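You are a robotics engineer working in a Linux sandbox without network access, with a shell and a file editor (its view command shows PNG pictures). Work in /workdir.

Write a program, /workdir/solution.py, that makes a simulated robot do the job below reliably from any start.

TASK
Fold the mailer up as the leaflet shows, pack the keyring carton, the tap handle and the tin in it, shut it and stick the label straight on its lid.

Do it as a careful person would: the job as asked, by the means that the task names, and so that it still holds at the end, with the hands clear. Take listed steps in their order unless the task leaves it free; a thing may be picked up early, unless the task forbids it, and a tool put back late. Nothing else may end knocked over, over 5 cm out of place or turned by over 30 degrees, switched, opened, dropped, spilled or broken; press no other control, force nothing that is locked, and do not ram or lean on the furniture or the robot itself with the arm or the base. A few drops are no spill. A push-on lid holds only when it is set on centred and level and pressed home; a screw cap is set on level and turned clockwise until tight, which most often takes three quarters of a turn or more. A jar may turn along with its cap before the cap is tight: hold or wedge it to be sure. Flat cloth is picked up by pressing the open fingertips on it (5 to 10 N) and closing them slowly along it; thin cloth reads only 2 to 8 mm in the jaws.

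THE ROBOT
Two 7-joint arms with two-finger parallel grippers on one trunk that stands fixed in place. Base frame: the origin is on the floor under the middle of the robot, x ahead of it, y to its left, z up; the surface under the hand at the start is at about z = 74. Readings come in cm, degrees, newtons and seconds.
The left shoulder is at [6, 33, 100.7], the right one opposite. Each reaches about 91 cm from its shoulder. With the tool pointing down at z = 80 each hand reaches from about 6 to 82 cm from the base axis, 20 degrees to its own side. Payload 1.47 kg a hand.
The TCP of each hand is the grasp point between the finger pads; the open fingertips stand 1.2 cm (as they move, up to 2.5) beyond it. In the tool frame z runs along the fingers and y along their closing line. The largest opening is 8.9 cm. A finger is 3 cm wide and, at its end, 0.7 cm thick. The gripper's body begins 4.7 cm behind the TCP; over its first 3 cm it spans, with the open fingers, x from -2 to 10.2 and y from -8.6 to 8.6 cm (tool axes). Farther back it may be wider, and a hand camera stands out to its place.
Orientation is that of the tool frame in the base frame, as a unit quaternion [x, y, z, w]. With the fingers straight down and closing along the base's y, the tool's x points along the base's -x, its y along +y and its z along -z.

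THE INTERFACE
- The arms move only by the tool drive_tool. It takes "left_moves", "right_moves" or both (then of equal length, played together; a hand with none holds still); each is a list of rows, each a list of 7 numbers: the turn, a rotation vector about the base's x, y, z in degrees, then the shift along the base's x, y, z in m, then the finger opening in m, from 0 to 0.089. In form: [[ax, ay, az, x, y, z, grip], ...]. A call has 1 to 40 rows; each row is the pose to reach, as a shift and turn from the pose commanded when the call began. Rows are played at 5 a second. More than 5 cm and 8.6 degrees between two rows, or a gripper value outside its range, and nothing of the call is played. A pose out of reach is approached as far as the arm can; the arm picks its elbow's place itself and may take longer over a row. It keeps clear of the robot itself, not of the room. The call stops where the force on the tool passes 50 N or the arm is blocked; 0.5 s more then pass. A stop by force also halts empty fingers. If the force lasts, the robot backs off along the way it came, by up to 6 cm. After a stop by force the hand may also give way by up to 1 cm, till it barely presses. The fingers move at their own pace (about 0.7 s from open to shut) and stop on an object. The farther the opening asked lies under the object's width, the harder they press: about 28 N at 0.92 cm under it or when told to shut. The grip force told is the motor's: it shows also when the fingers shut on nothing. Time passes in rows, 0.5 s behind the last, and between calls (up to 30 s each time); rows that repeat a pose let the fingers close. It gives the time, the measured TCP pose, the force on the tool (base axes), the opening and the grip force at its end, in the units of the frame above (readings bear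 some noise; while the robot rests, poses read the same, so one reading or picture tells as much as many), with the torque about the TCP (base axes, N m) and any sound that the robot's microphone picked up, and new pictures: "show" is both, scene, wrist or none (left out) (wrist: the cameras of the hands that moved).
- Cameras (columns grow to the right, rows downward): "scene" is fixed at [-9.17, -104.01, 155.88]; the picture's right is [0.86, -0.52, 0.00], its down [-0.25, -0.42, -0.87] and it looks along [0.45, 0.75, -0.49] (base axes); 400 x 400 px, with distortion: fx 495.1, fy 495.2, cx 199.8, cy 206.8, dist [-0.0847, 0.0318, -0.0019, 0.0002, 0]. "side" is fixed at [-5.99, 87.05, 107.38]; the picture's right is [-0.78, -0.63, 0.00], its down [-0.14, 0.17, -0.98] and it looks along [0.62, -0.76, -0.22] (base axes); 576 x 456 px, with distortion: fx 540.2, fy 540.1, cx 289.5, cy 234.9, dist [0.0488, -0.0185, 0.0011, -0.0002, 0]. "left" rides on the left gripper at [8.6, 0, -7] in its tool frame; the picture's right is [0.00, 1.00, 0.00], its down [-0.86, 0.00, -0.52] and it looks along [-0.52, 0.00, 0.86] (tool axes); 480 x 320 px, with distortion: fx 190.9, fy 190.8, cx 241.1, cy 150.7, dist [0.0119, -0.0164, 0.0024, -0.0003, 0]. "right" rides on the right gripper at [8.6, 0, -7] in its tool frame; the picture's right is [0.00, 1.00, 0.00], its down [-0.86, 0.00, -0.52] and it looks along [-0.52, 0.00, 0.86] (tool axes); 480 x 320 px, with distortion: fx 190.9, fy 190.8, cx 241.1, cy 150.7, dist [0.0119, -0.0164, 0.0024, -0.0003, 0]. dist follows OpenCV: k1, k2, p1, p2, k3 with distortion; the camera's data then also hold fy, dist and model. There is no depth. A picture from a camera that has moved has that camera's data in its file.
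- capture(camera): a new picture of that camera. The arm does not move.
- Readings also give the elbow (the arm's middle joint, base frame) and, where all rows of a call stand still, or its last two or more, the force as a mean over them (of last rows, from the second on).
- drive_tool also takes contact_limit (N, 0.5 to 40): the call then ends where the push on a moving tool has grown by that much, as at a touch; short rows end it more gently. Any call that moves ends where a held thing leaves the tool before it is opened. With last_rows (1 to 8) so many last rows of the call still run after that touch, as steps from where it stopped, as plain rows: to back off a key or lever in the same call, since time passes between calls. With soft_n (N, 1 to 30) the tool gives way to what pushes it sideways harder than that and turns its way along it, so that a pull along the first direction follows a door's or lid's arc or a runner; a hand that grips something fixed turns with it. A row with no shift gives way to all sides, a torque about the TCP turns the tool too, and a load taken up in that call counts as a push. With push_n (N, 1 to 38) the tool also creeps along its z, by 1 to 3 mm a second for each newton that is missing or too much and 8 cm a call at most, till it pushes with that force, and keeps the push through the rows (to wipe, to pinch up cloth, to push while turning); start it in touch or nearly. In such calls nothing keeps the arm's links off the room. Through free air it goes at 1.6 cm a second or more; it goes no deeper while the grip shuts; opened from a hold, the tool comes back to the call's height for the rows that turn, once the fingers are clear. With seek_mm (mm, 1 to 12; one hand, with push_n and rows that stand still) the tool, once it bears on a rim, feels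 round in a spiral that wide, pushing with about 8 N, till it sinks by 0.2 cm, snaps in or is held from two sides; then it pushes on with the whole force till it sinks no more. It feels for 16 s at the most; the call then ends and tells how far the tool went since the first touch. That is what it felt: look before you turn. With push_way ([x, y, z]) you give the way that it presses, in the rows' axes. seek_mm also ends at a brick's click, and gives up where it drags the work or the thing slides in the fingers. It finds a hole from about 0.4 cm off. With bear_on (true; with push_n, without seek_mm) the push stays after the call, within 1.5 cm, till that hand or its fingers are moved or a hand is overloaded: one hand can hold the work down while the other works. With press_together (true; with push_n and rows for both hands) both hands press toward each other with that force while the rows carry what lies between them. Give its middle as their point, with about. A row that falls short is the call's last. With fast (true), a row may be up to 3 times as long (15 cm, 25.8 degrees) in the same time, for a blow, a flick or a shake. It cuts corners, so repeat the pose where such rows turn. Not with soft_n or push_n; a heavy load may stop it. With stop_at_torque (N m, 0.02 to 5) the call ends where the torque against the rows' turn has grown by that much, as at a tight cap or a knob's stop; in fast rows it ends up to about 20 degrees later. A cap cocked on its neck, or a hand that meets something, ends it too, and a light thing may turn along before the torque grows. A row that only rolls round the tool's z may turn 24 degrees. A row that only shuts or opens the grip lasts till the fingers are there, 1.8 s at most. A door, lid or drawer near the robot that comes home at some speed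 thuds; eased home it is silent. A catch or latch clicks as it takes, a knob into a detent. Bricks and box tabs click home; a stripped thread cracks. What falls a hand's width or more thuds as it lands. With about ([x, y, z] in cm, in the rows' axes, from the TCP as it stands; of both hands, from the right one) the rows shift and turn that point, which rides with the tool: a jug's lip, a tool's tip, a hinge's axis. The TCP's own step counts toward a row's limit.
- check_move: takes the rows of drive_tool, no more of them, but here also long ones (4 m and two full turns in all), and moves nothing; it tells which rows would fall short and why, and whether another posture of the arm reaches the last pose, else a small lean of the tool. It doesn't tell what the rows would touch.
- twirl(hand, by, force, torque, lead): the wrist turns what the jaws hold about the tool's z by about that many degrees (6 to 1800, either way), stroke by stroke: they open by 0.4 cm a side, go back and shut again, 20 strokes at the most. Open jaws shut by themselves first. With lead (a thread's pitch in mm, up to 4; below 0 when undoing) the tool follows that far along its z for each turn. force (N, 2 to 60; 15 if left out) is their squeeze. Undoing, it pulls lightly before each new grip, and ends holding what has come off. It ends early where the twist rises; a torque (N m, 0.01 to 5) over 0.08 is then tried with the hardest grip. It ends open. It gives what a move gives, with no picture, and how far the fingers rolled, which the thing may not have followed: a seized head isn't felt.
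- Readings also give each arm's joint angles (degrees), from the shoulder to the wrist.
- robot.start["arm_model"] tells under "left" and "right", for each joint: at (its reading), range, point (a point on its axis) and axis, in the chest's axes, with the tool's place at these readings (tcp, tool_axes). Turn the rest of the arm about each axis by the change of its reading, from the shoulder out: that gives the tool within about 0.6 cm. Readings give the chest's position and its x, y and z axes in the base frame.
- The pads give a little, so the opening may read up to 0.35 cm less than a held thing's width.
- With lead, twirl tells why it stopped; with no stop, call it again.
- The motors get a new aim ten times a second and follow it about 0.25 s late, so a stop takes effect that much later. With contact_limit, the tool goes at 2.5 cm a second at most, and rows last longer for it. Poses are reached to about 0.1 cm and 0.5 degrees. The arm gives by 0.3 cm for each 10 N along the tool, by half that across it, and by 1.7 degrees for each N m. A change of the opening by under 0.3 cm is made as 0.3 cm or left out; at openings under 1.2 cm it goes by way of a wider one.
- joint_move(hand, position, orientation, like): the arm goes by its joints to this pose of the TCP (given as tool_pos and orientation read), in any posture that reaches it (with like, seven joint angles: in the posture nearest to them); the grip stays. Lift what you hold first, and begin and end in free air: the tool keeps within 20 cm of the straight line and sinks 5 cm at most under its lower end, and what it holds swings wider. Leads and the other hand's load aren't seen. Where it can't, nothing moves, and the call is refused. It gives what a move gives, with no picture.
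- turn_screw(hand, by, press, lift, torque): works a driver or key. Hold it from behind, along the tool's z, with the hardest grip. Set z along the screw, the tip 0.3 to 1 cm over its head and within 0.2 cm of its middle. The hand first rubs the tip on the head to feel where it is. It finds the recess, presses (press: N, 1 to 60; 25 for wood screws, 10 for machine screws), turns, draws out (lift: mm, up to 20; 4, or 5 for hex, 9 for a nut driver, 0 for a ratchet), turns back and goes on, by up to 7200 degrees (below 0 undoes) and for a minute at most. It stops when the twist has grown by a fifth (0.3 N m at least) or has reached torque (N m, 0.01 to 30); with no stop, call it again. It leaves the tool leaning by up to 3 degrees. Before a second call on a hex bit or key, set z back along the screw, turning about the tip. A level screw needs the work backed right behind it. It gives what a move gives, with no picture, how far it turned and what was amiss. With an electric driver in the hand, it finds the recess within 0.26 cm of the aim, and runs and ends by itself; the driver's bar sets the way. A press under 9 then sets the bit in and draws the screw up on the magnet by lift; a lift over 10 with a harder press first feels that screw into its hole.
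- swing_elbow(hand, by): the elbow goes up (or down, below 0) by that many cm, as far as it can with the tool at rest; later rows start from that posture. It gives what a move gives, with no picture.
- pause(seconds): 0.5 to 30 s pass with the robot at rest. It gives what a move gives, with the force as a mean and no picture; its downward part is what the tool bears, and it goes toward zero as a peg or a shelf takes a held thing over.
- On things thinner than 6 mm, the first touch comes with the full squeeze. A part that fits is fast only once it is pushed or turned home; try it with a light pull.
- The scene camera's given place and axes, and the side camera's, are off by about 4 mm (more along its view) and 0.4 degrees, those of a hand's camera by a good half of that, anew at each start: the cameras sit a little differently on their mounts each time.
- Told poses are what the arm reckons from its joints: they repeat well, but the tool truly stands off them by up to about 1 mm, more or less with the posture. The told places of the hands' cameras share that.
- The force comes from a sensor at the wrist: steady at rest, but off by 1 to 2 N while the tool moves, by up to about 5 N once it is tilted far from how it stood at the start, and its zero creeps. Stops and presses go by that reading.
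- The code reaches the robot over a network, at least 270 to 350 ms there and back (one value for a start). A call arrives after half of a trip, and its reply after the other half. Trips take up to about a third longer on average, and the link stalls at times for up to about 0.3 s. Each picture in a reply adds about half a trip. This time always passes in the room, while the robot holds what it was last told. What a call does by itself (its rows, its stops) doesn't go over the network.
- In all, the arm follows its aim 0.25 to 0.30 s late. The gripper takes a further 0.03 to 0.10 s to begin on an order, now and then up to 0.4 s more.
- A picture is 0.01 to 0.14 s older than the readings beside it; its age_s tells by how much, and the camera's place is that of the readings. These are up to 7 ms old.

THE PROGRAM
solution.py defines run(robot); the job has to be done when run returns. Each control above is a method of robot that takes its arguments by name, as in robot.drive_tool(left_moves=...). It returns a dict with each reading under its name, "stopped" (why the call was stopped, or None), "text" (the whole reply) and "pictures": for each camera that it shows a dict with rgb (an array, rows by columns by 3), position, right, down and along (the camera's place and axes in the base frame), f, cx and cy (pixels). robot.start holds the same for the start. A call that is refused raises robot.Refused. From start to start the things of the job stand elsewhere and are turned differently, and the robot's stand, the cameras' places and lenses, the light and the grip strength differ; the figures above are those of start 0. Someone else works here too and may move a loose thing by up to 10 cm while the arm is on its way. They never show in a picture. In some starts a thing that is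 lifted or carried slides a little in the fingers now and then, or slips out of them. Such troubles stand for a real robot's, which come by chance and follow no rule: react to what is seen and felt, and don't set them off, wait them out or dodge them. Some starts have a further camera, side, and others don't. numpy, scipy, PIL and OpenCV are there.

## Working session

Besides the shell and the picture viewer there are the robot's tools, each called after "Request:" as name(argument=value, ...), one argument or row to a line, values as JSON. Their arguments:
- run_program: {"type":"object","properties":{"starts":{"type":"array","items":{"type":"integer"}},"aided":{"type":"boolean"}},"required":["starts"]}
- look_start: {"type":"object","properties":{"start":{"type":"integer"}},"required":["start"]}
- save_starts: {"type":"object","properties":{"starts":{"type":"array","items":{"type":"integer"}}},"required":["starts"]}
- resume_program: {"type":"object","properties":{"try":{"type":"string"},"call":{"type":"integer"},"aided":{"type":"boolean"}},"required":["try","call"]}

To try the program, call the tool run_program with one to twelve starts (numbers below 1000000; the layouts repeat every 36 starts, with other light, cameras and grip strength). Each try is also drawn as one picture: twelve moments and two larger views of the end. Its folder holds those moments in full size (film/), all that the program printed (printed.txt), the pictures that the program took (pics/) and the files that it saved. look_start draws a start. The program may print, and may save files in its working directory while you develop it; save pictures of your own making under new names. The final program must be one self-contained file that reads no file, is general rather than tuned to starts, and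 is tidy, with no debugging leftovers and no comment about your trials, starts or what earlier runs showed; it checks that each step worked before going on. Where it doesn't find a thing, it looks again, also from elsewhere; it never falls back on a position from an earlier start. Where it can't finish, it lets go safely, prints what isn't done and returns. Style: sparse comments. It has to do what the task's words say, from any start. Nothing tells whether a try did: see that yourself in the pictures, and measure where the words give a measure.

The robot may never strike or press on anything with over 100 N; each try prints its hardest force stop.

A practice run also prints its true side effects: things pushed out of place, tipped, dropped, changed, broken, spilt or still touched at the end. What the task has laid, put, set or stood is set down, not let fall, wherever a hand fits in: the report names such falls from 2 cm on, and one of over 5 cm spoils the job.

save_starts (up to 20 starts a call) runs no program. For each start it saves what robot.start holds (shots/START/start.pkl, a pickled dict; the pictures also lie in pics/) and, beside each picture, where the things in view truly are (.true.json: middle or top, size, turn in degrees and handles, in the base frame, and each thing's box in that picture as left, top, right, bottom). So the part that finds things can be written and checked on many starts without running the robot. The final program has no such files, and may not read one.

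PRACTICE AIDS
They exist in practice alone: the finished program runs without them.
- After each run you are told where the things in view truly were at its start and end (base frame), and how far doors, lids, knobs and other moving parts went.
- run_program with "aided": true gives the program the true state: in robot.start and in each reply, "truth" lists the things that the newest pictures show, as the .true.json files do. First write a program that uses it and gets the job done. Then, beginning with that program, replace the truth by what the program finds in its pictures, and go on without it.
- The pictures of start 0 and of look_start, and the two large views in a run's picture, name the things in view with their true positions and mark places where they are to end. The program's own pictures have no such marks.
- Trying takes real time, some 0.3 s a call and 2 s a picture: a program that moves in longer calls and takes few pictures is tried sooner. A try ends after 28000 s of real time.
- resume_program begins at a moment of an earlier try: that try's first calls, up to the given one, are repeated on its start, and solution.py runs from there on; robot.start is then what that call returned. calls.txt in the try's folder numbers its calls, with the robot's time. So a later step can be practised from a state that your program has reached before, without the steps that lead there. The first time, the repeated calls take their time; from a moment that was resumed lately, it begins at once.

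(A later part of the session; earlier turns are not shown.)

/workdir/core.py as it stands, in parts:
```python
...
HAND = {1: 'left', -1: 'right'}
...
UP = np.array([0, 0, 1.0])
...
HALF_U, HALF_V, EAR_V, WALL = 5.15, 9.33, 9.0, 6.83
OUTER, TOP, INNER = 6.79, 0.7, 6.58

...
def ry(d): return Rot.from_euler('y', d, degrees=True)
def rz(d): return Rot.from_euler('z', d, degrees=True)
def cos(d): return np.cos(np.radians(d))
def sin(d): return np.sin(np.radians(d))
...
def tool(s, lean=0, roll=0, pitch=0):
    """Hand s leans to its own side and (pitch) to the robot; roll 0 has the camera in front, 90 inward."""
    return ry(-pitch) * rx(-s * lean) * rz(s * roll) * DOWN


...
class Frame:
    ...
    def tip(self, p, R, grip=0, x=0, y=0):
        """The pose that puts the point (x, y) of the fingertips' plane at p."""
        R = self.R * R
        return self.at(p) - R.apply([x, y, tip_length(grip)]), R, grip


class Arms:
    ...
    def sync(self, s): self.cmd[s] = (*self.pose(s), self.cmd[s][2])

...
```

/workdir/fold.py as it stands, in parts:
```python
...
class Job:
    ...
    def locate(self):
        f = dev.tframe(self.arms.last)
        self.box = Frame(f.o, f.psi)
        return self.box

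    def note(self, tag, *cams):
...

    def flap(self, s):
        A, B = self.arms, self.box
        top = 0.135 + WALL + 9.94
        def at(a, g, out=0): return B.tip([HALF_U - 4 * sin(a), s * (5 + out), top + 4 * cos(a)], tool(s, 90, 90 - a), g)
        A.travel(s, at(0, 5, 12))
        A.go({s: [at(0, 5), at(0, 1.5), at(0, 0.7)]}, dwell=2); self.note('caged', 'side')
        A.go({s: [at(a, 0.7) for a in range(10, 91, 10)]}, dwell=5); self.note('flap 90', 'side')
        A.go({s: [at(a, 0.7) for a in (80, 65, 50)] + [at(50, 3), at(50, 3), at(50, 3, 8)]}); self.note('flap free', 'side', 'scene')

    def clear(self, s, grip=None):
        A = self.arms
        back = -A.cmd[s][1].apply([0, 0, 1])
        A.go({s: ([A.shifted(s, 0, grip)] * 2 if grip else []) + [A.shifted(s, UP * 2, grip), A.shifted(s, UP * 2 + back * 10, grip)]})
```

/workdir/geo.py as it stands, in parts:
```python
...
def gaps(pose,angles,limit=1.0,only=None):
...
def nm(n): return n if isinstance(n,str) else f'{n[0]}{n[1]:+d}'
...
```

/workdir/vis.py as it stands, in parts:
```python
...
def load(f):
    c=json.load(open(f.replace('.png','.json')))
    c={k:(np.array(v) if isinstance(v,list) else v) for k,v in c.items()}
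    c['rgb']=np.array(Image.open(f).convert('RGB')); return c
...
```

```bash
cd /workdir && cat model.py && cat geo.py && cat vis.py && cat crop.py && ls runs | tail -8
```

```text
from core import *


def mirrored(half): return half + [(u, -v) for u, v in half[::-1]]


def make_panels():
    """name: (parent, point on the crease, outward direction, outline), all as the blank lies flat."""
    panels = {
        'base': (None, None, None, mirrored([(-5.15, 9.33), (5.15, 9.33)])),
        'front': ('base', (-5.15, 0), (-1, 0), mirrored([(-5.15, 9), (-11.98, 9), (-11.98, 1), (-11.25, 0.7), (-10.98, 0.01)])),
        'back': ('base', (5.15, 0), (1, 0), mirrored([(5.15, 9), (11.98, 9)])),
        'lid': ('back', (11.98, 0), (1, 0), mirrored([(11.98, 8.22), (21.92, 8.22)])),
        'flap': ('lid', (21.92, 0), (1, 0), mirrored([(21.92, 7.8), (26.2, 7.8), (27.47, 7.27), (28, 6)]))}
    for s in HAND:
        def add(name, parent, v, outline):
            panels[name, s] = parent, (0, s * v), (0, s), [(a, s * b) for a, b in outline]
        add('outer', 'base', 9.33, [(-5.15, 9.33), (5.15, 9.33), (5.15, 16.12), (-5.15, 16.12)])
        add('top', ('outer', s), 16.12, [(-4.8, 16.12), (4.8, 16.12), (4.8, 16.82), (-4.8, 16.82)])
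        add('inner', ('top', s), 16.82, [(-4.8, 16.82), (4.8, 16.82), (4.5, 23.4), (-4.5, 23.4)])
        for name, e in (('front', -1), ('back', 1)):
            add(name + ' ear', name, 9, [(e * 5.5, 9), (e * 11.65, 9), (e * 11.65, 11.2), (e * 10.3, 13.6), (e * 5.5, 13.6)])
        add('wing', 'lid', 8.22, [(12.1, 8.22), (21, 8.22), (19, 14.1), (16.3, 14.1), (15, 12.7), (13.5, 11)])
    return panels


PANELS = make_panels()


def fold(angles):
    """name: (matrix, shift) that takes a panel from the flat blank's middle plane to its place."""
    places = {}
    for name, (parent, point, out, _) in PANELS.items():
        if parent is None:
            places[name] = np.eye(3), UP * CARD / 2
            continue
        M, t = places[parent]
        turn = Rot.from_rotvec(np.cross([*out, 0], UP) * np.radians(angles.get(name, 0))).as_matrix()
        point = np.array([*point, 0.0])
        places[name] = M @ turn, t + M @ (point - turn @ point)
    return places


def outlines(angles):
    return {name: np.array(PANELS[name][3]) @ M[:, :2].T + t for name, (M, t) in fold(angles).items()}
from model import *
def box(x,y,t,res=0.35):
    g=[np.linspace(a,b,max(2,int((b-a)/res)+1)) for a,b in (x,y,t)]
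    P=np.stack(np.meshgrid(*g,indexing='ij'),-1); m=np.ones(P.shape[:3],bool); m[1:-1,1:-1,1:-1]=False
    return P[m]
_c={}
def hand(g):
    g=round(g,1)
    if g in _c: return _c[g]
    T=tip_length(g); parts={}
    def two(P): return np.r_[P,P*[1,-1,1]]
    parts['pad']=two(np.r_[box((-1.5,1.5),(g/2,g/2+0.4),(0,4),0.2),box((-1.5,1.5),(g/2,g/2+0.65),(0.4,4),0.2),box((-0.8,0.8),(g/2,g/2+1.2),(1.0,4.5),0.25)])
    L=[]; W=6+0.29*g
    for t in np.arange(4.5,10,0.3):
        w=np.interp(t,[4.5,6.6,8,10],[g/2+1.2,W,W,5.3]); L.append(box((-1.5 if t<5.5 else -2,1.5 if t<5.5 else 2),(max(g/2*(6.9-t)/2.4,0),w),(t,t+0.01)))
    parts['link']=two(np.concatenate(L))
    parts['body']=np.r_[box((-2,3.7),(-5.3,5.3),(T+4.7,T+7.5),0.5),box((-5.7,3.7),(-5.3,5.3),(T+7.5,T+14),0.5),box((-4.5,4.5),(-4.5,4.5),(T+14,T+26),0.7)]
    parts['cam']=np.r_[box((7.5,10.2),(-2.2,2.2),(T+6.5,T+10),0.4),box((3.7,7.5),(-0.8,0.8),(T+9,T+13),0.5)]
    _c[g]={k:np.c_[P[:,:2],T-P[:,2]] for k,P in parts.items()}; return _c[g]
def polydist(Q,poly):
    a=np.array(poly,float); b=np.roll(a,-1,0); d=b-a
    t=np.clip(((Q[:,None]-a)*d).sum(-1)/(d*d).sum(-1),0,1); D=np.linalg.norm(Q[:,None]-a-t[...,None]*d,axis=-1).min(1)
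    cross=((a[:,1]>Q[:,None,1])!=(b[:,1]>Q[:,None,1]))&(Q[:,None,0]<a[:,0]+d[:,0]*(Q[:,None,1]-a[:,1])/np.where(d[:,1]==0,1e-9,d[:,1]))
    return np.where(cross.sum(1)%2==1,0,D)
O=Frame((0,0),0,0)
def gaps(pose,angles,limit=1.0,only=None):
    p,R,g=pose; out={}; pl=fold(angles)
    for part,P in hand(g).items():
        W=R.apply(P)+p
        if W[:,2].min()<limit and not only: out[part,'table']=W[:,2].min()
        for name,(M,t) in pl.items():
            if only and name not in only: continue
            Q=(W-t)@M; k=np.abs(Q[:,2])<limit+0.14
            o=np.array(PANELS[name][3]); k&=(Q[:,:2]>o.min(0)-limit).all(1)&(Q[:,:2]<o.max(0)+limit).all(1)
            if k.any():
                d=np.hypot(polydist(Q[k,:2],o),np.maximum(np.abs(Q[k,2])-0.135,0))
                if d.min()<limit: out[part,name]=d.min()
    return out
def pushed(pose,angles,name,top=178,step=1):
    """raises the panel's angle till the hand is clear of it"""
    kids=[name]
    for n,v in PANELS.items():
        if v[0] in kids: kids.append(n)
    while angles.get(name,0)<top and gaps(pose,angles,0.04,kids): angles[name]=angles.get(name,0)+step
    return angles.get(name,0)
def dense(way,step=0.4,turn=3):
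    A=Arms.__new__(Arms); A.cmd={1:way[0]}
    return [way[0]]+A.rows({1:way[1:]},step,turn)[1]
def nm(n): return n if isinstance(n,str) else f'{n[0]}{n[1]:+d}'
def trace(way,angles,name=None,limit=0.8,skip=()):
    angles=dict(angles)
    for k in range(len(way)-1):
        worst={}
        for pose in dense(way[k:k+2]):
            if name: pushed(pose,angles,name)
            for key,d in gaps(pose,angles,limit).items(): worst[key]=min(worst.get(key,9),d)
        print(k+1,angles.get(name,''),' '.join(f'{a}/{nm(b)}:{d:.1f}' for (a,b),d in worst.items() if (a,b) not in skip and not (a=='pad' and b==name)))
import numpy as np, cv2, json
from PIL import Image
def load(f):
    c=json.load(open(f.replace('.png','.json')))
    c={k:(np.array(v) if isinstance(v,list) else v) for k,v in c.items()}
    c['rgb']=np.array(Image.open(f).convert('RGB')); return c
def project(c,P):
    d=np.asarray(P,float)-c['position']; z=d@c['along']
    z=np.where(z>1e-3,z,np.nan)
    x=(d@c['right'])/z; y=(d@c['down'])/z
    k1,k2,p1,p2,k3=c.get('dist',np.zeros(5)); r2=x*x+y*y
    s=1+k1*r2+k2*r2**2+k3*r2**3
    xd=x*s+2*p1*x*y+p2*(r2+2*x*x); yd=y*s+p1*(r2+2*y*y)+2*p2*x*y
    xd=np.where(r2<3.2,xd,np.nan)
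    return np.stack([c['f']*xd+c['cx'],c.get('fy',c['f'])*yd+c['cy']],-1)
def rect(c,o,psi,ur,vr,res,z):
    u=np.arange(ur[1],ur[0],-res); v=np.arange(vr[1],vr[0],-res)
    U,V=np.meshgrid(u,v,indexing='ij'); cs,sn=np.cos(np.radians(psi)),np.sin(np.radians(psi))
    P=np.stack([o[0]+U*cs-V*sn,o[1]+U*sn+V*cs,np.full_like(U,z)],-1)
    q=np.nan_to_num(project(c,P),nan=-10).astype(np.float32)
    return cv2.remap(c['rgb'],q[...,0],q[...,1],cv2.INTER_CUBIC)
import sys,glob
from PIL import Image, ImageDraw
run=glob.glob(f'runs/{sys.argv[1]}*')[0]; n=int(sys.argv[2]); box=tuple(map(int,sys.argv[3].split(','))); sc=float(sys.argv[4]); fs=sys.argv[5:]
if fs[0].startswith('last'):
    _,cam,k=fs[0].split(':'); fs=sorted(glob.glob(f'{run}/pics/*_{cam}.png'))[-int(k):]
else: fs=[f'{run}/pics/{f}.png' for f in fs]
w,h=int((box[2]-box[0])*sc),int((box[3]-box[1])*sc)
M=Image.new('RGB',(w*n,h*((len(fs)+n-1)//n)))
for k,f in enumerate(fs):
    i=Image.open(f).convert('RGB').crop(box).resize((w,h),Image.LANCZOS); ImageDraw.Draw(i).text((3,3),f.split('/')[-1],fill=(255,255,0)); M.paste(i,((k%n)*w,(k//n)*h))
M.save('/tmp/m.png')
028_start0
029_start0
030_start0
031_start0
032_start0
033_start0
034_start0
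035_start0
```

Request:
resume_program(
  try="runs/035_start0",
  call=186,
  aided=true,
)

```text
start 0: the program ran to its end; ended at 428 s after 34 calls; force stops 0; side effects: so box left side is still touched; so box left inner is still touched; picture: runs/036_start0/film.png
truly, at the start (base frame, cm): mailer middle [41.9, -0.4, 74.1], turned -100.0 degrees; keyring carton middle [64.9, 17.5, 74.8], turned 1.0 degrees; mailer inside top [42.3, -0.4, 74.3], turned -100.0 degrees; tap handle middle [52.5, 32.3, 74.9], turned 118.0 degrees; tin middle [35.6, 27.1, 74.9], turned 21.0 degrees; label middle [54.5, -34.6, 81.6], turned -61.0 degrees; mailer right outer wall middle [39.7, -12.9, 74.1], turned to -0.0 degrees (shut 90.0, open 0.0); mailer left inner wall middle [45.3, 19.5, 74.1], turned to -0.0 degrees (shut 90.0, open 0.0); mailer right front ear middle [31.7, -10.0, 74.1], turned to -0.0 degrees (shut 90.0, open 0.0); mailer right wall top middle [39.0, -16.6, 74.1], turned to -0.0 degrees (shut 90.0, open 0.0); mailer right inner wall middle [38.4, -20.2, 74.1], turned to -0.0 degrees (shut 90.0, open 0.0); mailer left wall top middle [44.7, 15.9, 74.1], turned to -0.0 degrees (shut 90.0, open 0.0); mailer right back ear middle [48.2, -12.9, 74.1], turned to 0.0 degrees (shut 90.0, open 0.0); mailer front wall middle [33.5, 1.1, 74.1], turned to 0.0 degrees (shut 90.0, open 0.0); mailer back wall middle [50.3, -1.8, 74.1], turned to -0.0 degrees (shut 90.0, open 0.0); mailer left outer wall middle [44.1, 12.2, 74.1], turned to -0.0 degrees (shut 90.0, open 0.0)
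truly, at the end (base frame, cm): mailer middle [43.3, -0.5, 74.1], turned -100.0 degrees; keyring carton middle [43.5, -0.5, 75.1], turned 170.0 degrees; tap handle middle [42.4, 0.1, 78.7], turned 76.0 degrees; tin middle [42.9, -0.5, 76.9], turned -18.0 degrees; label middle [54.5, -34.6, 81.6], turned -61.0 degrees; mailer left wall top middle [44.9, 8.4, 80.9], turned to 92.5 degrees (shut 90.0, open 0.0); mailer left inner wall middle [44.8, 8.0, 77.6], turned to 87.9 degrees (shut 90.0, open 0.0); mailer left outer wall middle [45.0, 8.7, 77.6], turned to 89.7 degrees (shut 90.0, open 0.0); mailer left back ear middle [47.8, 7.9, 77.4], turned to 89.5 degrees (shut 90.0, open 0.0); mailer left lid wing middle [47.1, 6.9, 85.7], turned to 95.1 degrees (shut 90.0, open 0.0); mailer front wall middle [38.2, 0.4, 77.5], turned to 90.0 degrees (shut 90.0, open 0.0); mailer back wall middle [48.4, -1.4, 77.6], turned to 89.2 degrees (shut 90.0, open 0.0); mailer lid middle [48.2, -1.4, 85.9], turned to 4.4 degrees (shut 90.0, open 0.0); mailer right lid wing middle [44.3, -8.7, 85.7], turned to 96.7 degrees (shut 90.0, open 0.0); mailer right wall top middle [41.7, -9.4, 80.9], turned to 93.2 degrees (shut 90.0, open 0.0); mailer tuck flap middle [47.7, -1.3, 93.9], turned to -0.0 degrees (shut 90.0, open 0.0)
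truly, parts that move: mailer right outer wall turns from 90 (shut) to 0 (open) degrees: -0 at the start, -0 to 90 on the way, 89.6 at the end; mailer left inner wall turns from 90 (shut) to 0 (open) degrees: -0 at the start, -0 to 88.1 on the way, 87.9 at the end; mailer right front ear turns from 90 (shut) to 0 (open) degrees: -0 at the start, -0 to -0 on the way, -0 at the end; mailer right wall top turns from 90 (shut) to 0 (open) degrees: -0 at the start, -0 to 94.9 on the way, 93.2 at the end; mailer right inner wall turns from 90 (shut) to 0 (open) degrees: -0 at the start, -0 to 86.4 on the way, 86.2 at the end; mailer left wall top turns from 90 (shut) to 0 (open) degrees: -0 at the start, -0 to 92.9 on the way, 92.5 at the end; mailer right back ear turns from 90 (shut) to 0 (open) degrees: 0 at the start, 0 to 0 on the way, 0 at the end; mailer front wall turns from 90 (shut) to 0 (open) degrees: 0 at the start, 0 to 90 on the way, 90 at the end
375 wall 0.97 L-0,-0,-0 R-3,-1,12 BW=89 FW=90 LIW=86 LWT=93 L=5 RIW=86 ROW=90 RWT=94 @43.2,-0.4,-10,t0
382 wing 45 L1,1,-1 R-1,-1,10 LLW=27 LOW=90 L=11 @43.1,-0.3,-9,t0
384 wing 90 L0,2,-0 R-2,-1,12 LLW=88 L=8 @43.2,-0.3,-10,t0
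389 wing 160 L-1,0,-1 R2,0,5 LLW=171 L=2 @43.3,-0.4,-11,t0
393 wing free L-0,-0,-0 R2,2,6 LLW=95 L=4 @43.2,-0.3,-10,t0
408 wall 0.97 L-2,2,8 R-0,-0,0 LIW=88 @43.2,-0.4,-10,t0
414 wing 45 L-2,2,8 R1,-1,0 L=11 RLW=27 @43.1,-0.5,-11,t0
417 wing 90 L-2,2,7 R1,-2,1 L=9 RLW=87 @43.2,-0.5,-11,t1
421 wing 160 L-1,2,7 R-1,0,0 L=2 RLW=172 @43.3,-0.5,-10,t0
425 wing free L-2,2,8 R0,-1,0 L=4 RLW=97 
CUT None ['right hand out of reach, approached as far as the arm can: row 4 (row 4: joint 2, 7 at its end (1 is at the shoulder); short by 0.8 cm and 4.0 degrees)']
```

```bash
cd /workdir && tail -5 runs/036_start0/calls.txt && ls runs/036_start0/pics | tail -8 && python3 crop.py 036 3 200,100,500,360 1.7 last:side:6
```

```text
216 421.2 s capture
217 424.9 s drive_tool
218 425.2 s capture
219 425.6 s capture
220 427.6 s drive_tool
258_side.json
258_side.png
260_side.json
260_side.png
262_side.json
262_side.png
263_scene.json
263_scene.png
```

View /tmp/m.png

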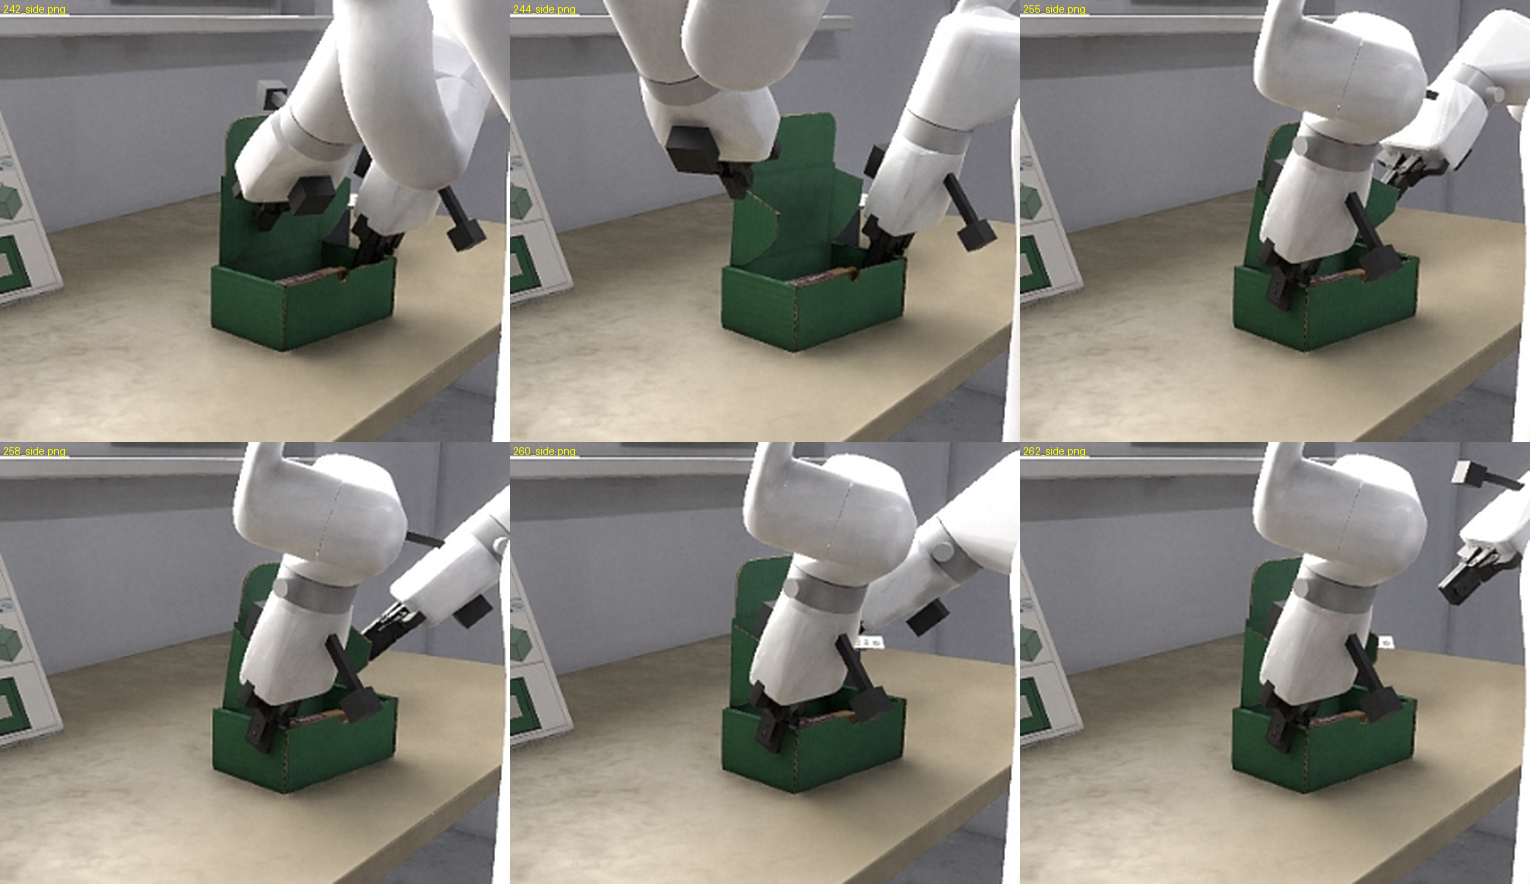

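```bash
cd /workdir && python3 - <<'E'
import re
s=open('fold.py').read()
a=s.index("    def flap(self, s):"); b=s.index("    def clear(self")
s=s[:a]+'''    def flap(self, s):
        A, B = self.arms, self.box
        top = 0.135 + WALL + LID
        def at(a, g, out=0):
            r = 3.2 + out * cos(45)
            return B.tip([HALF_U - 0.4 - r * sin(a), s * (2.5 + out * sin(45)), top + r * cos(a)], ry(-a) * tool(s, 45, 90), g)
        A.travel(s, at(0, 5, 12))
        A.go({s: [at(0, 5), at(0, 1.5), at(0, 0.7)]}, dwell=2); self.note('caged', 'side')
        A.go({s: [at(a, 0.7) for a in range(10, 101, 10)]}, dwell=5); self.note('flap 100', 'side')
        A.go({s: [at(a, 0.7) for a in (85, 70, 55)] + [at(55, 3), at(55, 3), at(55, 3, 8)]}); self.note('flap free', 'side', 'scene')

    def backstop(self, s):
        A, B = self.arms, self.box
        R = rz(-s * 25) * tool(s, 52, 90)
        def at(u, out=0): return B.tip(np.array([HALF_U + u, s * 5, 3.5]) - R.apply([0, 0, out]), R, 0)
        A.travel(s, B.tip([3, s * 22, 17], R, 0))
        A.go({s: [at(3, 12), at(3), at(1)]}, dwell=1); self.note('backstop', 'side')

    def shut(self, s):
        A, B = self.arms, self.box
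        hinge = np.array([HALF_U, 0.135 + WALL])
        def along(a): return np.array([-sin(a), cos(a)])
        def jaw(p, pitch, g, finger): return B.tip([p[0], -s * 3, p[1]], tool(s, 0, 90, pitch), g, y=finger * s * g / 2)
        def on_flap(lid, flap, pitch, g=5.5, gap=0.14):
            return jaw(hinge + LID * along(lid) + 3.4 * along(lid + flap) + gap * along(lid + flap - 90), pitch, g, 1)
        def on_lid(lid, pitch, r=6.2, g=3.6): return jaw(hinge + r * along(lid) + 0.14 * along(lid - 90), pitch, g, -1)
        A.travel(s, B.tip([-4, s * 8, 30], tool(s, 0, 90, 8), 5.5))
        A.go({s: [on_flap(4, 55, 8, gap=6), on_flap(4, 55, 8, gap=1.5), on_flap(4, 62, 8)]}); self.note('flap touched', 'side')
        A.go({s: [on_flap(10, 74, 10), on_flap(20, 86, 15), on_flap(30, 97, 20)]}, step=1); self.note('lid 30', 'side')
        A.go({s: [on_flap(38, 107, 25), on_flap(45, 115, 28), on_flap(52, 120, 30)]}, step=1); self.note('lid 52', 'side')
        A.go({s: [on_flap(60, 118, 30), on_flap(61, 117, 28, 4.5), on_flap(61, 116, 24, 3.6)]}, step=0.8, dwell=1); self.note('lid 61', 'side')
        A.go({s: [on_lid(66, 20), on_lid(72, 15, 6.5, 4), on_lid(80, 10, 7, 4.5), on_lid(88, 8, 7.5, 4.5), on_lid(92, 8, 7.5, 4.5)]}, step=0.8, dwell=10); self.note('lid 90', 'side')
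        A.go({s: [A.shifted(s, UP * 8)]}, dwell=3); self.note('lid free', 'side', 'scene')

'''+s[b:]
open('fold.py','w').write(s)
c=open('core.py').read()
c=c.replace("OUTER, TOP, INNER = 6.79, 0.7, 6.58","OUTER, TOP, INNER, LID, FLAP = 6.79, 0.7, 6.58, 9.94, 6.08")
open('core.py','w').write(c)
E
cat > /tmp/g1.py <<'E'
import sys; sys.path.insert(0,'/workdir')
from geo import *
import fold as F
class FA:
    def __init__(s): s.ways=[]; s.cmd={}
    def go(s,w,**k):
        for h,x in w.items(): s.ways.append(x); s.cmd[h]=x[-1]
    def travel(s,h,g): s.ways.append([g]); s.cmd[h]=g
    def shifted(s,h,d,grip=None): p,R,g=s.cmd[h]; return p+d,R,g
J=F.Job.__new__(F.Job); J.box=O; J.note=lambda *a:None
ang={'front':90,'back':90,'lid':3}
for s in (1,-1): ang.update({('outer',s):90,('top',s):92,('inner',s):88,('front ear',s):90,('back ear',s):90,('wing',s):96})
def show(pose,a,tag): print(tag,' '.join(f'{x}/{nm(y)}:{d:.1f}' for (x,y),d in gaps(pose,a,1.5).items()))
J.arms=FA(); J.flap(-1)
W=J.arms.ways
show(W[1][0],ang,'cage')
for a,p in zip(range(10,101,10),W[2]): show(p,{**ang,'flap':a-3},a)
J.arms=FA(); J.backstop(1)
for p in J.arms.ways[0]+J.arms.ways[1]: show(p,{**ang,'flap':55},'bs')
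J.arms=FA(); J.shut(-1); W=sum(J.arms.ways,[])
st=[(4,55)]*3+[(4,62),(10,74),(20,86),(30,97),(38,107),(45,115),(52,120),(60,118),(61,117),(61,116),(66,105),(72,103),(80,97),(88,92),(90,90)]
for p,(l,f) in zip(W,st): show(p,{**ang,'lid':l,'flap':f},(l,f))
E
python3 /tmp/g1.py
```

```text
cage link/flap:1.0
10 pad/flap:0.1 link/flap:0.1
20 pad/flap:0.1 link/flap:0.1
30 pad/flap:0.1 link/flap:0.1
40 pad/flap:0.1 link/flap:0.1
50 pad/flap:0.1 link/flap:0.1
60 pad/flap:0.1 link/flap:0.1
70 pad/flap:0.2 link/flap:0.1
80 pad/flap:0.2 link/flap:0.1 link/wing-1:0.7
90 pad/flap:0.2 link/flap:0.1 link/wing-1:0.2
100 pad/flap:0.2 pad/wing-1:1.4 link/flap:0.1 link/wing-1:0.0 body/wing-1:1.0
bs 
bs 
bs 
bs pad/back:0.0 pad/lid:1.0 pad/outer+1:1.5 pad/back ear+1:1.3 pad/wing+1:1.2 link/back:0.4 link/lid:0.4 link/outer+1:0.3 link/top+1:0.6 link/inner+1:0.8 link/back ear+1:0.6 link/wing+1:0.5 body/lid:0.9 body/wing+1:0.9 cam/lid:0.0 cam/flap:0.0 cam/wing+1:0.4
(4, 55) 
(4, 55) 
(4, 55) pad/flap:1.1
(4, 62) pad/flap:0.0
(10, 74) pad/flap:0.0
(20, 86) pad/flap:0.0
(30, 97) pad/flap:0.0
(38, 107) pad/flap:0.0
(45, 115) pad/flap:0.0
(52, 120) pad/flap:0.0
(60, 118) pad/flap:0.0
(61, 117) pad/lid:0.5 pad/flap:0.0
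(61, 116) pad/front:1.5 pad/lid:0.0 pad/flap:0.0
(66, 105) pad/lid:0.0 pad/flap:0.0
(72, 103) pad/front:1.0 pad/lid:0.0 pad/flap:0.2
(80, 97) pad/front:1.0 pad/lid:0.0 pad/flap:1.3
(88, 92) pad/lid:0.0
(90, 90) pad/lid:0.0
```

```bash
cd /workdir && python3 - <<'E'
s=open('fold.py').read()
s=s.replace("""            r = 3.2 + out * cos(45)
            return B.tip([HALF_U - 0.4 - r * sin(a), s * (2.5 + out * sin(45)), top + r * cos(a)], ry(-a) * tool(s, 45, 90), g)""","""            r = 3.8 + out * cos(42)
            return B.tip([HALF_U - 0.4 - r * sin(a), s * (1.5 + out * sin(42)), top + r * cos(a)], ry(-a) * tool(s, 42, 90), g)""")
s=s.replace("for a in range(10, 101, 10)]}, dwell=5); self.note('flap 100'","for a in range(8, 97, 8)]}, dwell=5); self.note('flap 96'")
s=s.replace("R = rz(-s * 25) * tool(s, 52, 90)","R = rz(-s * 12) * tool(s, 50, 0, -15)")
s=s.replace("A.go({s: [at(3, 12), at(3), at(1)]}, dwell=1)","A.go({s: [at(3.5, 12), at(3.5), at(1.55)]}, dwell=1)").replace("B.tip([3, s * 22, 17], R, 0)","B.tip([6, s * 22, 17], R, 0)")
open('fold.py','w').write(s)
E
sed -i 's/range(10,101,10)/range(8,97,8)/' /tmp/g1.py; python3 /tmp/g1.py | sed -n '10,17p'
cat > solution.py <<'E'
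import sys; sys.path.insert(0,'/workdir')
from fold import *
def run(robot):
    J=Job(robot); A=J.arms; B=J.box
    print(A.last['right_joint angles'])
    J.flap(-1)
    print(A.last['right_joint angles'])
    J.clear(1,4); A.sync(1); B=J.locate()
    J.backstop(1); J.locate()
    J.shut(-1)
    J.clear(1); robot.pause(seconds=10); J.note('end','side','scene')
E
```

```text
72 pad/flap:0.2 link/flap:0.2
80 pad/flap:0.2 link/flap:0.2
88 pad/flap:0.2 link/flap:0.2 link/wing-1:1.2
96 pad/flap:0.2 link/flap:0.2 link/wing-1:0.8
bs 
bs 
bs 
bs pad/back:0.0 pad/lid:1.2 pad/back ear+1:1.4 link/back:1.4 link/lid:1.5 body/lid:0.7 body/wing+1:0.8
```

Request:
resume_program(
  try="runs/036_start0",
  call=217,
  aided=true,
)

```text
start 0: the program ran to its end; ended at 427 s after 1 calls; force stops 0; side effects: so box left side is still touched; so box left inner is still touched; picture: runs/037_start0/film.png
truly, at the start (base frame, cm): mailer middle [41.9, -0.4, 74.1], turned -100.0 degrees; keyring carton middle [64.9, 17.5, 74.8], turned 1.0 degrees; mailer inside top [42.3, -0.4, 74.3], turned -100.0 degrees; tap handle middle [52.5, 32.3, 74.9], turned 118.0 degrees; tin middle [35.6, 27.1, 74.9], turned 21.0 degrees; label middle [54.5, -34.6, 81.6], turned -61.0 degrees; mailer right outer wall middle [39.7, -12.9, 74.1], turned to -0.0 degrees (shut 90.0, open 0.0); mailer left inner wall middle [45.3, 19.5, 74.1], turned to -0.0 degrees (shut 90.0, open 0.0); mailer right front ear middle [31.7, -10.0, 74.1], turned to -0.0 degrees (shut 90.0, open 0.0); mailer right wall top middle [39.0, -16.6, 74.1], turned to -0.0 degrees (shut 90.0, open 0.0); mailer right inner wall middle [38.4, -20.2, 74.1], turned to -0.0 degrees (shut 90.0, open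 0.0); mailer left wall top middle [44.7, 15.9, 74.1], turned to -0.0 degrees (shut 90.0, open 0.0); mailer right back ear middle [48.2, -12.9, 74.1], turned to 0.0 degrees (shut 90.0, open 0.0); mailer front wall middle [33.5, 1.1, 74.1], turned to 0.0 degrees (shut 90.0, open 0.0); mailer back wall middle [50.3, -1.8, 74.1], turned to -0.0 degrees (shut 90.0, open 0.0); mailer left outer wall middle [44.1, 12.2, 74.1], turned to -0.0 degrees (shut 90.0, open 0.0)
truly, at the end (base frame, cm): mailer middle [43.3, -0.5, 74.1], turned -100.0 degrees; keyring carton middle [43.5, -0.5, 75.1], turned 170.0 degrees; mailer inside top [43.7, -0.6, 74.3], turned -100.0 degrees; tap handle middle [42.4, 0.1, 78.7], turned 76.0 degrees; tin middle [42.9, -0.5, 76.9], turned -18.0 degrees; label middle [54.5, -34.6, 81.6], turned -61.0 degrees; mailer left wall top middle [44.9, 8.4, 80.9], turned to 92.5 degrees (shut 90.0, open 0.0); mailer left inner wall middle [44.8, 8.1, 77.6], turned to 87.9 degrees (shut 90.0, open 0.0); mailer left outer wall middle [44.9, 8.7, 77.6], turned to 89.7 degrees (shut 90.0, open 0.0); mailer left lid wing middle [47.1, 6.9, 85.7], turned to 95.1 degrees (shut 90.0, open 0.0); mailer front wall middle [38.2, 0.4, 77.5], turned to 90.0 degrees (shut 90.0, open 0.0); mailer back wall middle [48.4, -1.4, 77.6], turned to 89.2 degrees (shut 90.0, open 0.0); mailer lid middle [48.2, -1.4, 85.9], turned to 4.4 degrees (shut 90.0, open 0.0); mailer tuck flap middle [47.7, -1.3, 93.9], turned to -0.0 degrees (shut 90.0, open 0.0); mailer right inner wall middle [41.8, -9.0, 77.6], turned to 86.2 degrees (shut 90.0, open 0.0); mailer right wall top middle [41.7, -9.4, 80.9], turned to 93.2 degrees (shut 90.0, open 0.0)
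truly, parts that move: mailer right outer wall turns from 90 (shut) to 0 (open) degrees: -0 at the start, -0 to 90 on the way, 89.6 at the end; mailer left inner wall turns from 90 (shut) to 0 (open) degrees: -0 at the start, -0 to 88.1 on the way, 87.9 at the end; mailer right front ear turns from 90 (shut) to 0 (open) degrees: -0 at the start, -0 to -0 on the way, -0 at the end; mailer right wall top turns from 90 (shut) to 0 (open) degrees: -0 at the start, -0 to 94.9 on the way, 93.2 at the end; mailer right inner wall turns from 90 (shut) to 0 (open) degrees: -0 at the start, -0 to 86.4 on the way, 86.2 at the end; mailer left wall top turns from 90 (shut) to 0 (open) degrees: -0 at the start, -0 to 92.9 on the way, 92.5 at the end; mailer right back ear turns from 90 (shut) to 0 (open) degrees: 0 at the start, 0 to 0 on the way, 0 at the end; mailer front wall turns from 90 (shut) to 0 (open) degrees: 0 at the start, 0 to 90 on the way, 90 at the end
[89.7, -66.7, -48.6, 161.5, 109.1, -36.2, -144.1]
CUT None ['right hand out of reach, approached as far as the arm can: row 8 (row 8: joint 6, 7 at its end (1 is at the shoulder); short by 0.8 cm and 1.0 degrees)']
```

```bash
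cd /workdir && python3 - <<'E'
import pickle,json,numpy as np
d=pickle.load(open('shots/0/start.pkl','rb'))
print(d.keys())
m=d['arm_model']
for h in ('left','right'):
    print(h); 
    for k,v in m[h].items():
        if k=='joints':
            for j in v: print('  ',j)
        else: print(k,v)
print({k:v for k,v in m.items() if k not in('left','right')})
for s in (0,3,7,20):
    d=pickle.load(open(f'shots/{s}/start.pkl','rb')); print(s,d['chest position'],d['left_joint angles'],d['right_joint angles'],d['left_tool_pos'],d['right_tool_pos'])
E
cat runs/037_start0/calls.txt | tail -3
```

```text
dict_keys(['stopped', 'text', 'clock', 'left_tool_pos', 'left_orientation', 'left_ft_force', 'left_wrist_torque', 'left_opening', 'left_finger_force', 'left_joint angles', 'left_elbow', 'right_tool_pos', 'right_orientation', 'right_ft_force', 'right_wrist_torque', 'right_opening', 'right_finger_force', 'right_joint angles', 'right_elbow', 'chest position', 'chest axes', 'pictures', 'arm_model'])
left
at [29.6, -26.5, -18.48, 126.29, -8.27, 79.11, -165.47]
range [[-175.0, 175.0], [-116.0, 118.0], [-175.0, 175.0], [-3.0, 181.0], [-175.0, 175.0], [-95.0, 178.0], [-175.0, 175.0]]
point [[6.0, 33.0, 0.0], [6.0, 33.0, 0.0], [-5.37, 39.46, 26.22], [-0.67, 38.7, 28.44], [33.57, 30.99, 29.52], [33.57, 30.99, 29.52], [40.93, 29.08, 19.82]]
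axis [[0.0, 0.0, -1.0], [0.494, 0.8695, 0.0], [0.3879, -0.2204, -0.895], [0.2218, 0.9648, -0.1414], [-0.9507, 0.2462, 0.1886], [0.2507, 0.9681, -0.0002], [-0.0003, 0.0003, 1.0]]
slides [False, False, False, False, False, False, False]
tcp [40.94, 29.07, 4.84]
tool_axes [[-1.0, -0.0002, -0.0003], [-0.0002, 1.0, -0.0003], [0.0003, -0.0003, -1.0]]
right
at [50.44, -16.42, -12.06, 116.99, -3.47, 79.17, -140.54]
range [[-175.0, 175.0], [-116.0, 118.0], [-175.0, 175.0], [-3.0, 181.0], [-175.0, 175.0], [-95.0, 178.0], [-175.0, 175.0]]
point [[6.0, -33.0, 0.0], [6.0, -33.0, 0.0], [0.72, -39.39, 28.1], [4.71, -36.29, 29.56], [32.08, -14.32, 30.68], [32.08, -14.32, 30.68], [37.94, -9.49, 20.98]]
axis [[0.0, 0.0, 1.0], [-0.771, 0.6369, 0.0], [-0.1801, -0.218, 0.9592], [-0.6263, 0.7773, 0.0591], [0.7576, 0.6248, -0.1889], [-0.6363, 0.7714, -0.0004], [-0.0005, -0.0009, -1.0]]
slides [False, False, False, False, False, False, False]
tcp [37.93, -9.51, 6.0]
tool_axes [[-1.0, -0.001, 0.0005], [-0.001, 1.0, -0.0009], [-0.0005, -0.0009, -1.0]]
{}
0 [-0.02, -0.0, 100.7] [29.6, -26.5, -18.5, 126.3, -8.3, 79.1, -165.5] [50.4, -16.4, -12.1, 117.0, -3.5, 79.2, -140.5] [40.94, 29.07, 105.55] [37.94, -9.51, 106.68]
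3 [-0.01, 0.02, 100.71] [-87.0, -21.6, 65.7, 106.5, 19.8, 83.2, 154.6] [23.8, 2.9, 12.1, 104.9, -0.6, 72.4, -144.0] [49.81, 39.81, 107.22] [46.02, -4.3, 101.97]
7 [-0.01, -0.01, 100.71] [38.6, -18.4, -15.4, 125.4, -5.0, 72.4, -154.4] [82.7, -28.2, -48.2, 117.5, -20.8, 82.6, -139.1] [42.12, 19.13, 102.45] [42.48, -18.39, 106.33]
20 [-0.0, 0.01, 100.7] [60.3, -39.8, -43.4, 120.1, -26.0, 91.0, -156.1] [38.3, -6.9, 3.4, 111.5, 0.4, 75.4, -138.4] [40.78, 34.81, 108.49] [39.0, -3.31, 104.6]
216 421.2 s capture
217 424.9 s drive_tool
218 427.3 s drive_tool
```

```bash
cd /workdir && cat > arm.py <<'E'
from core import *
import pickle
M=pickle.load(open('/workdir/shots/0/start.pkl','rb'))['arm_model']
CH=np.array([0,0,100.7])
def rot(a,t):
    K=np.array([[0,-a[2],a[1]],[a[2],0,-a[0]],[-a[1],a[0],0]]); return np.eye(3)+np.sin(t)*K+(1-np.cos(t))*K@K
class Kin:
    def __init__(k,s):
        m=M[HAND[s]]; k.s=s; k.at=np.array(m['at']); k.lim=np.array(m['range']); k.P=np.array(m['point'])+CH; k.A=np.array(m['axis']); k.A/=np.linalg.norm(k.A,axis=1)[:,None]
        k.t=np.array(m['tcp'])+CH; k.R=Rot.from_matrix(np.array(m['tool_axes']).T).as_matrix()
    def fk(k,q):
        R=np.eye(3); t=np.zeros(3); P=[];A=[]
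        for p,a,d in zip(k.P,k.A,np.radians(q-k.at)):
            P.append(R@p+t); A.append(R@a); r=rot(a,d); t=t+R@(p-r@p); R=R@r
        return R@k.t+t,R@k.R,np.array(P),np.array(A)
    def jac(k,q):
        p,R,P,A=k.fk(q); return p,R,np.r_[np.cross(A,p-P).T/25,A.T]
    def ik(k,q,p,R,bias=None,n=30,gain=0.0):
        q=np.array(q,float); R=R.as_matrix()
        for i in range(n):
            p0,R0,J=k.jac(q); e=np.r_[(p-p0)/25,Rot.from_matrix(R@R0.T).as_rotvec()]
            if np.linalg.norm(e)<3e-4 and (bias is None or i>0): break
            Ji=J.T@np.linalg.inv(J@J.T+1e-4*np.eye(6)); d=Ji@e
            if bias is not None and i==0: d+=(np.eye(7)-Ji@J)@np.radians(bias(q))*gain
            d*=min(1,0.3/np.abs(d).max()); q=np.clip(q+np.degrees(d),*k.lim.T)
        return q,np.linalg.norm(e)
KIN={s:Kin(s) for s in HAND}
if __name__=='__main__':
    np.set_printoptions(precision=1,suppress=True,linewidth=150)
    B=Frame((43.3,-0.5),-10); s=-1; k=KIN[s]; top=16.9
    for lean in (42,60):
      for roll in (90,270):
        def at(a,g,out=0):
            r=3.8+out*cos(lean); return B.tip([HALF_U-0.4-r*sin(a),s*(1.5+out*sin(lean)),top+r*cos(a)],ry(-a)*tool(s,lean,roll),g)
        q=k.at.copy()
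        for t in np.linspace(0,1,20):
            p,R,_=at(0,0,12); q,e=k.ik(q,k.t+(p-k.t)*t,B.R*tool(s,lean*t,roll*t))
        print(lean,roll,q)
        for a in range(0,97,4):
            q,e=k.ik(q,*at(a,0.7)[:2])
            if a%24==0: print('  ',a,q,round(e,3))
E
python3 arm.py
```

```text
42 90 [ 38.7 -20.7 -23.9 132.6  37.5  53.2 -84.7]
   0 [ 47.4  -5.7 -22.2 133.4  55.   39.2 -95.4] 0.0
   24 [  57.7  -13.   -17.5  145.    78.6    8.5 -125.4] 0.0
   48 [ -25.1  -33.7   68.2  149.5  140.3   25.2 -175. ] 0.0
   72 [ -30.9  -75.5   93.8  157.   174.7   39.3 -175. ] 0.0
   96 [   1.8 -116.   138.   150.7  175.    19.2 -129.2] 0.553
42 270 [ 13.1 -18.5  -1.7 131.6  46.1  58.7  89.3]
   0 [ 19.4  -5.2   5.1 133.   57.8  41.3  82.9] 0.0
   24 [ 28.  -12.4  10.4 144.4  83.9  14.4  52.2] 0.0
   48 [ 10.1 -14.1  30.3 144.6 161.8  13.5 -35.4] 0.0
   72 [-31.3 -62.3  89.6 156.8 175.   38.5 -11.5] 0.065
   96 [   1.9 -116.   138.   150.6  175.    19.2   50.9] 0.553
60 90 [  46.7  -23.   -41.8  142.1   57.3   52.6 -110.8]
   0 [  60.9   -4.7  -42.   137.7   82.5   47.3 -124.1] 0.0
   24 [  63.8  -12.9  -36.3  145.8  104.4   30.3 -161. ] 0.0
   48 [ -42.5  -42.2   71.6  157.9  137.3   64.7 -175. ] 0.0
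   72 [ -43.7  -78.1   96.9  164.8  175.    77.8 -175. ] 0.049
   96 [ -33.   -93.6  119.6  168.4  175.    68.8 -175. ] 0.846
60 270 [ 16.3 -16.9 -15.1 141.   65.8  62.3  64.1]
   0 [ 25.   -3.5  -7.  137.6  84.   49.9  55.6] 0.0
   24 [ 28.4 -10.5  -2.6 146.4 105.6  37.   21.4] 0.0
   48 [ 27.7 -12.2   1.8 153.  135.4  38.1 -23.6] 0.0
   72 [ 25.2  -7.7   4.4 160.2 153.9  56.2 -61.9] 0.0
   96 [ 23.4   7.3   3.2 162.9 156.3  83.9 -91.7] 0.0
```

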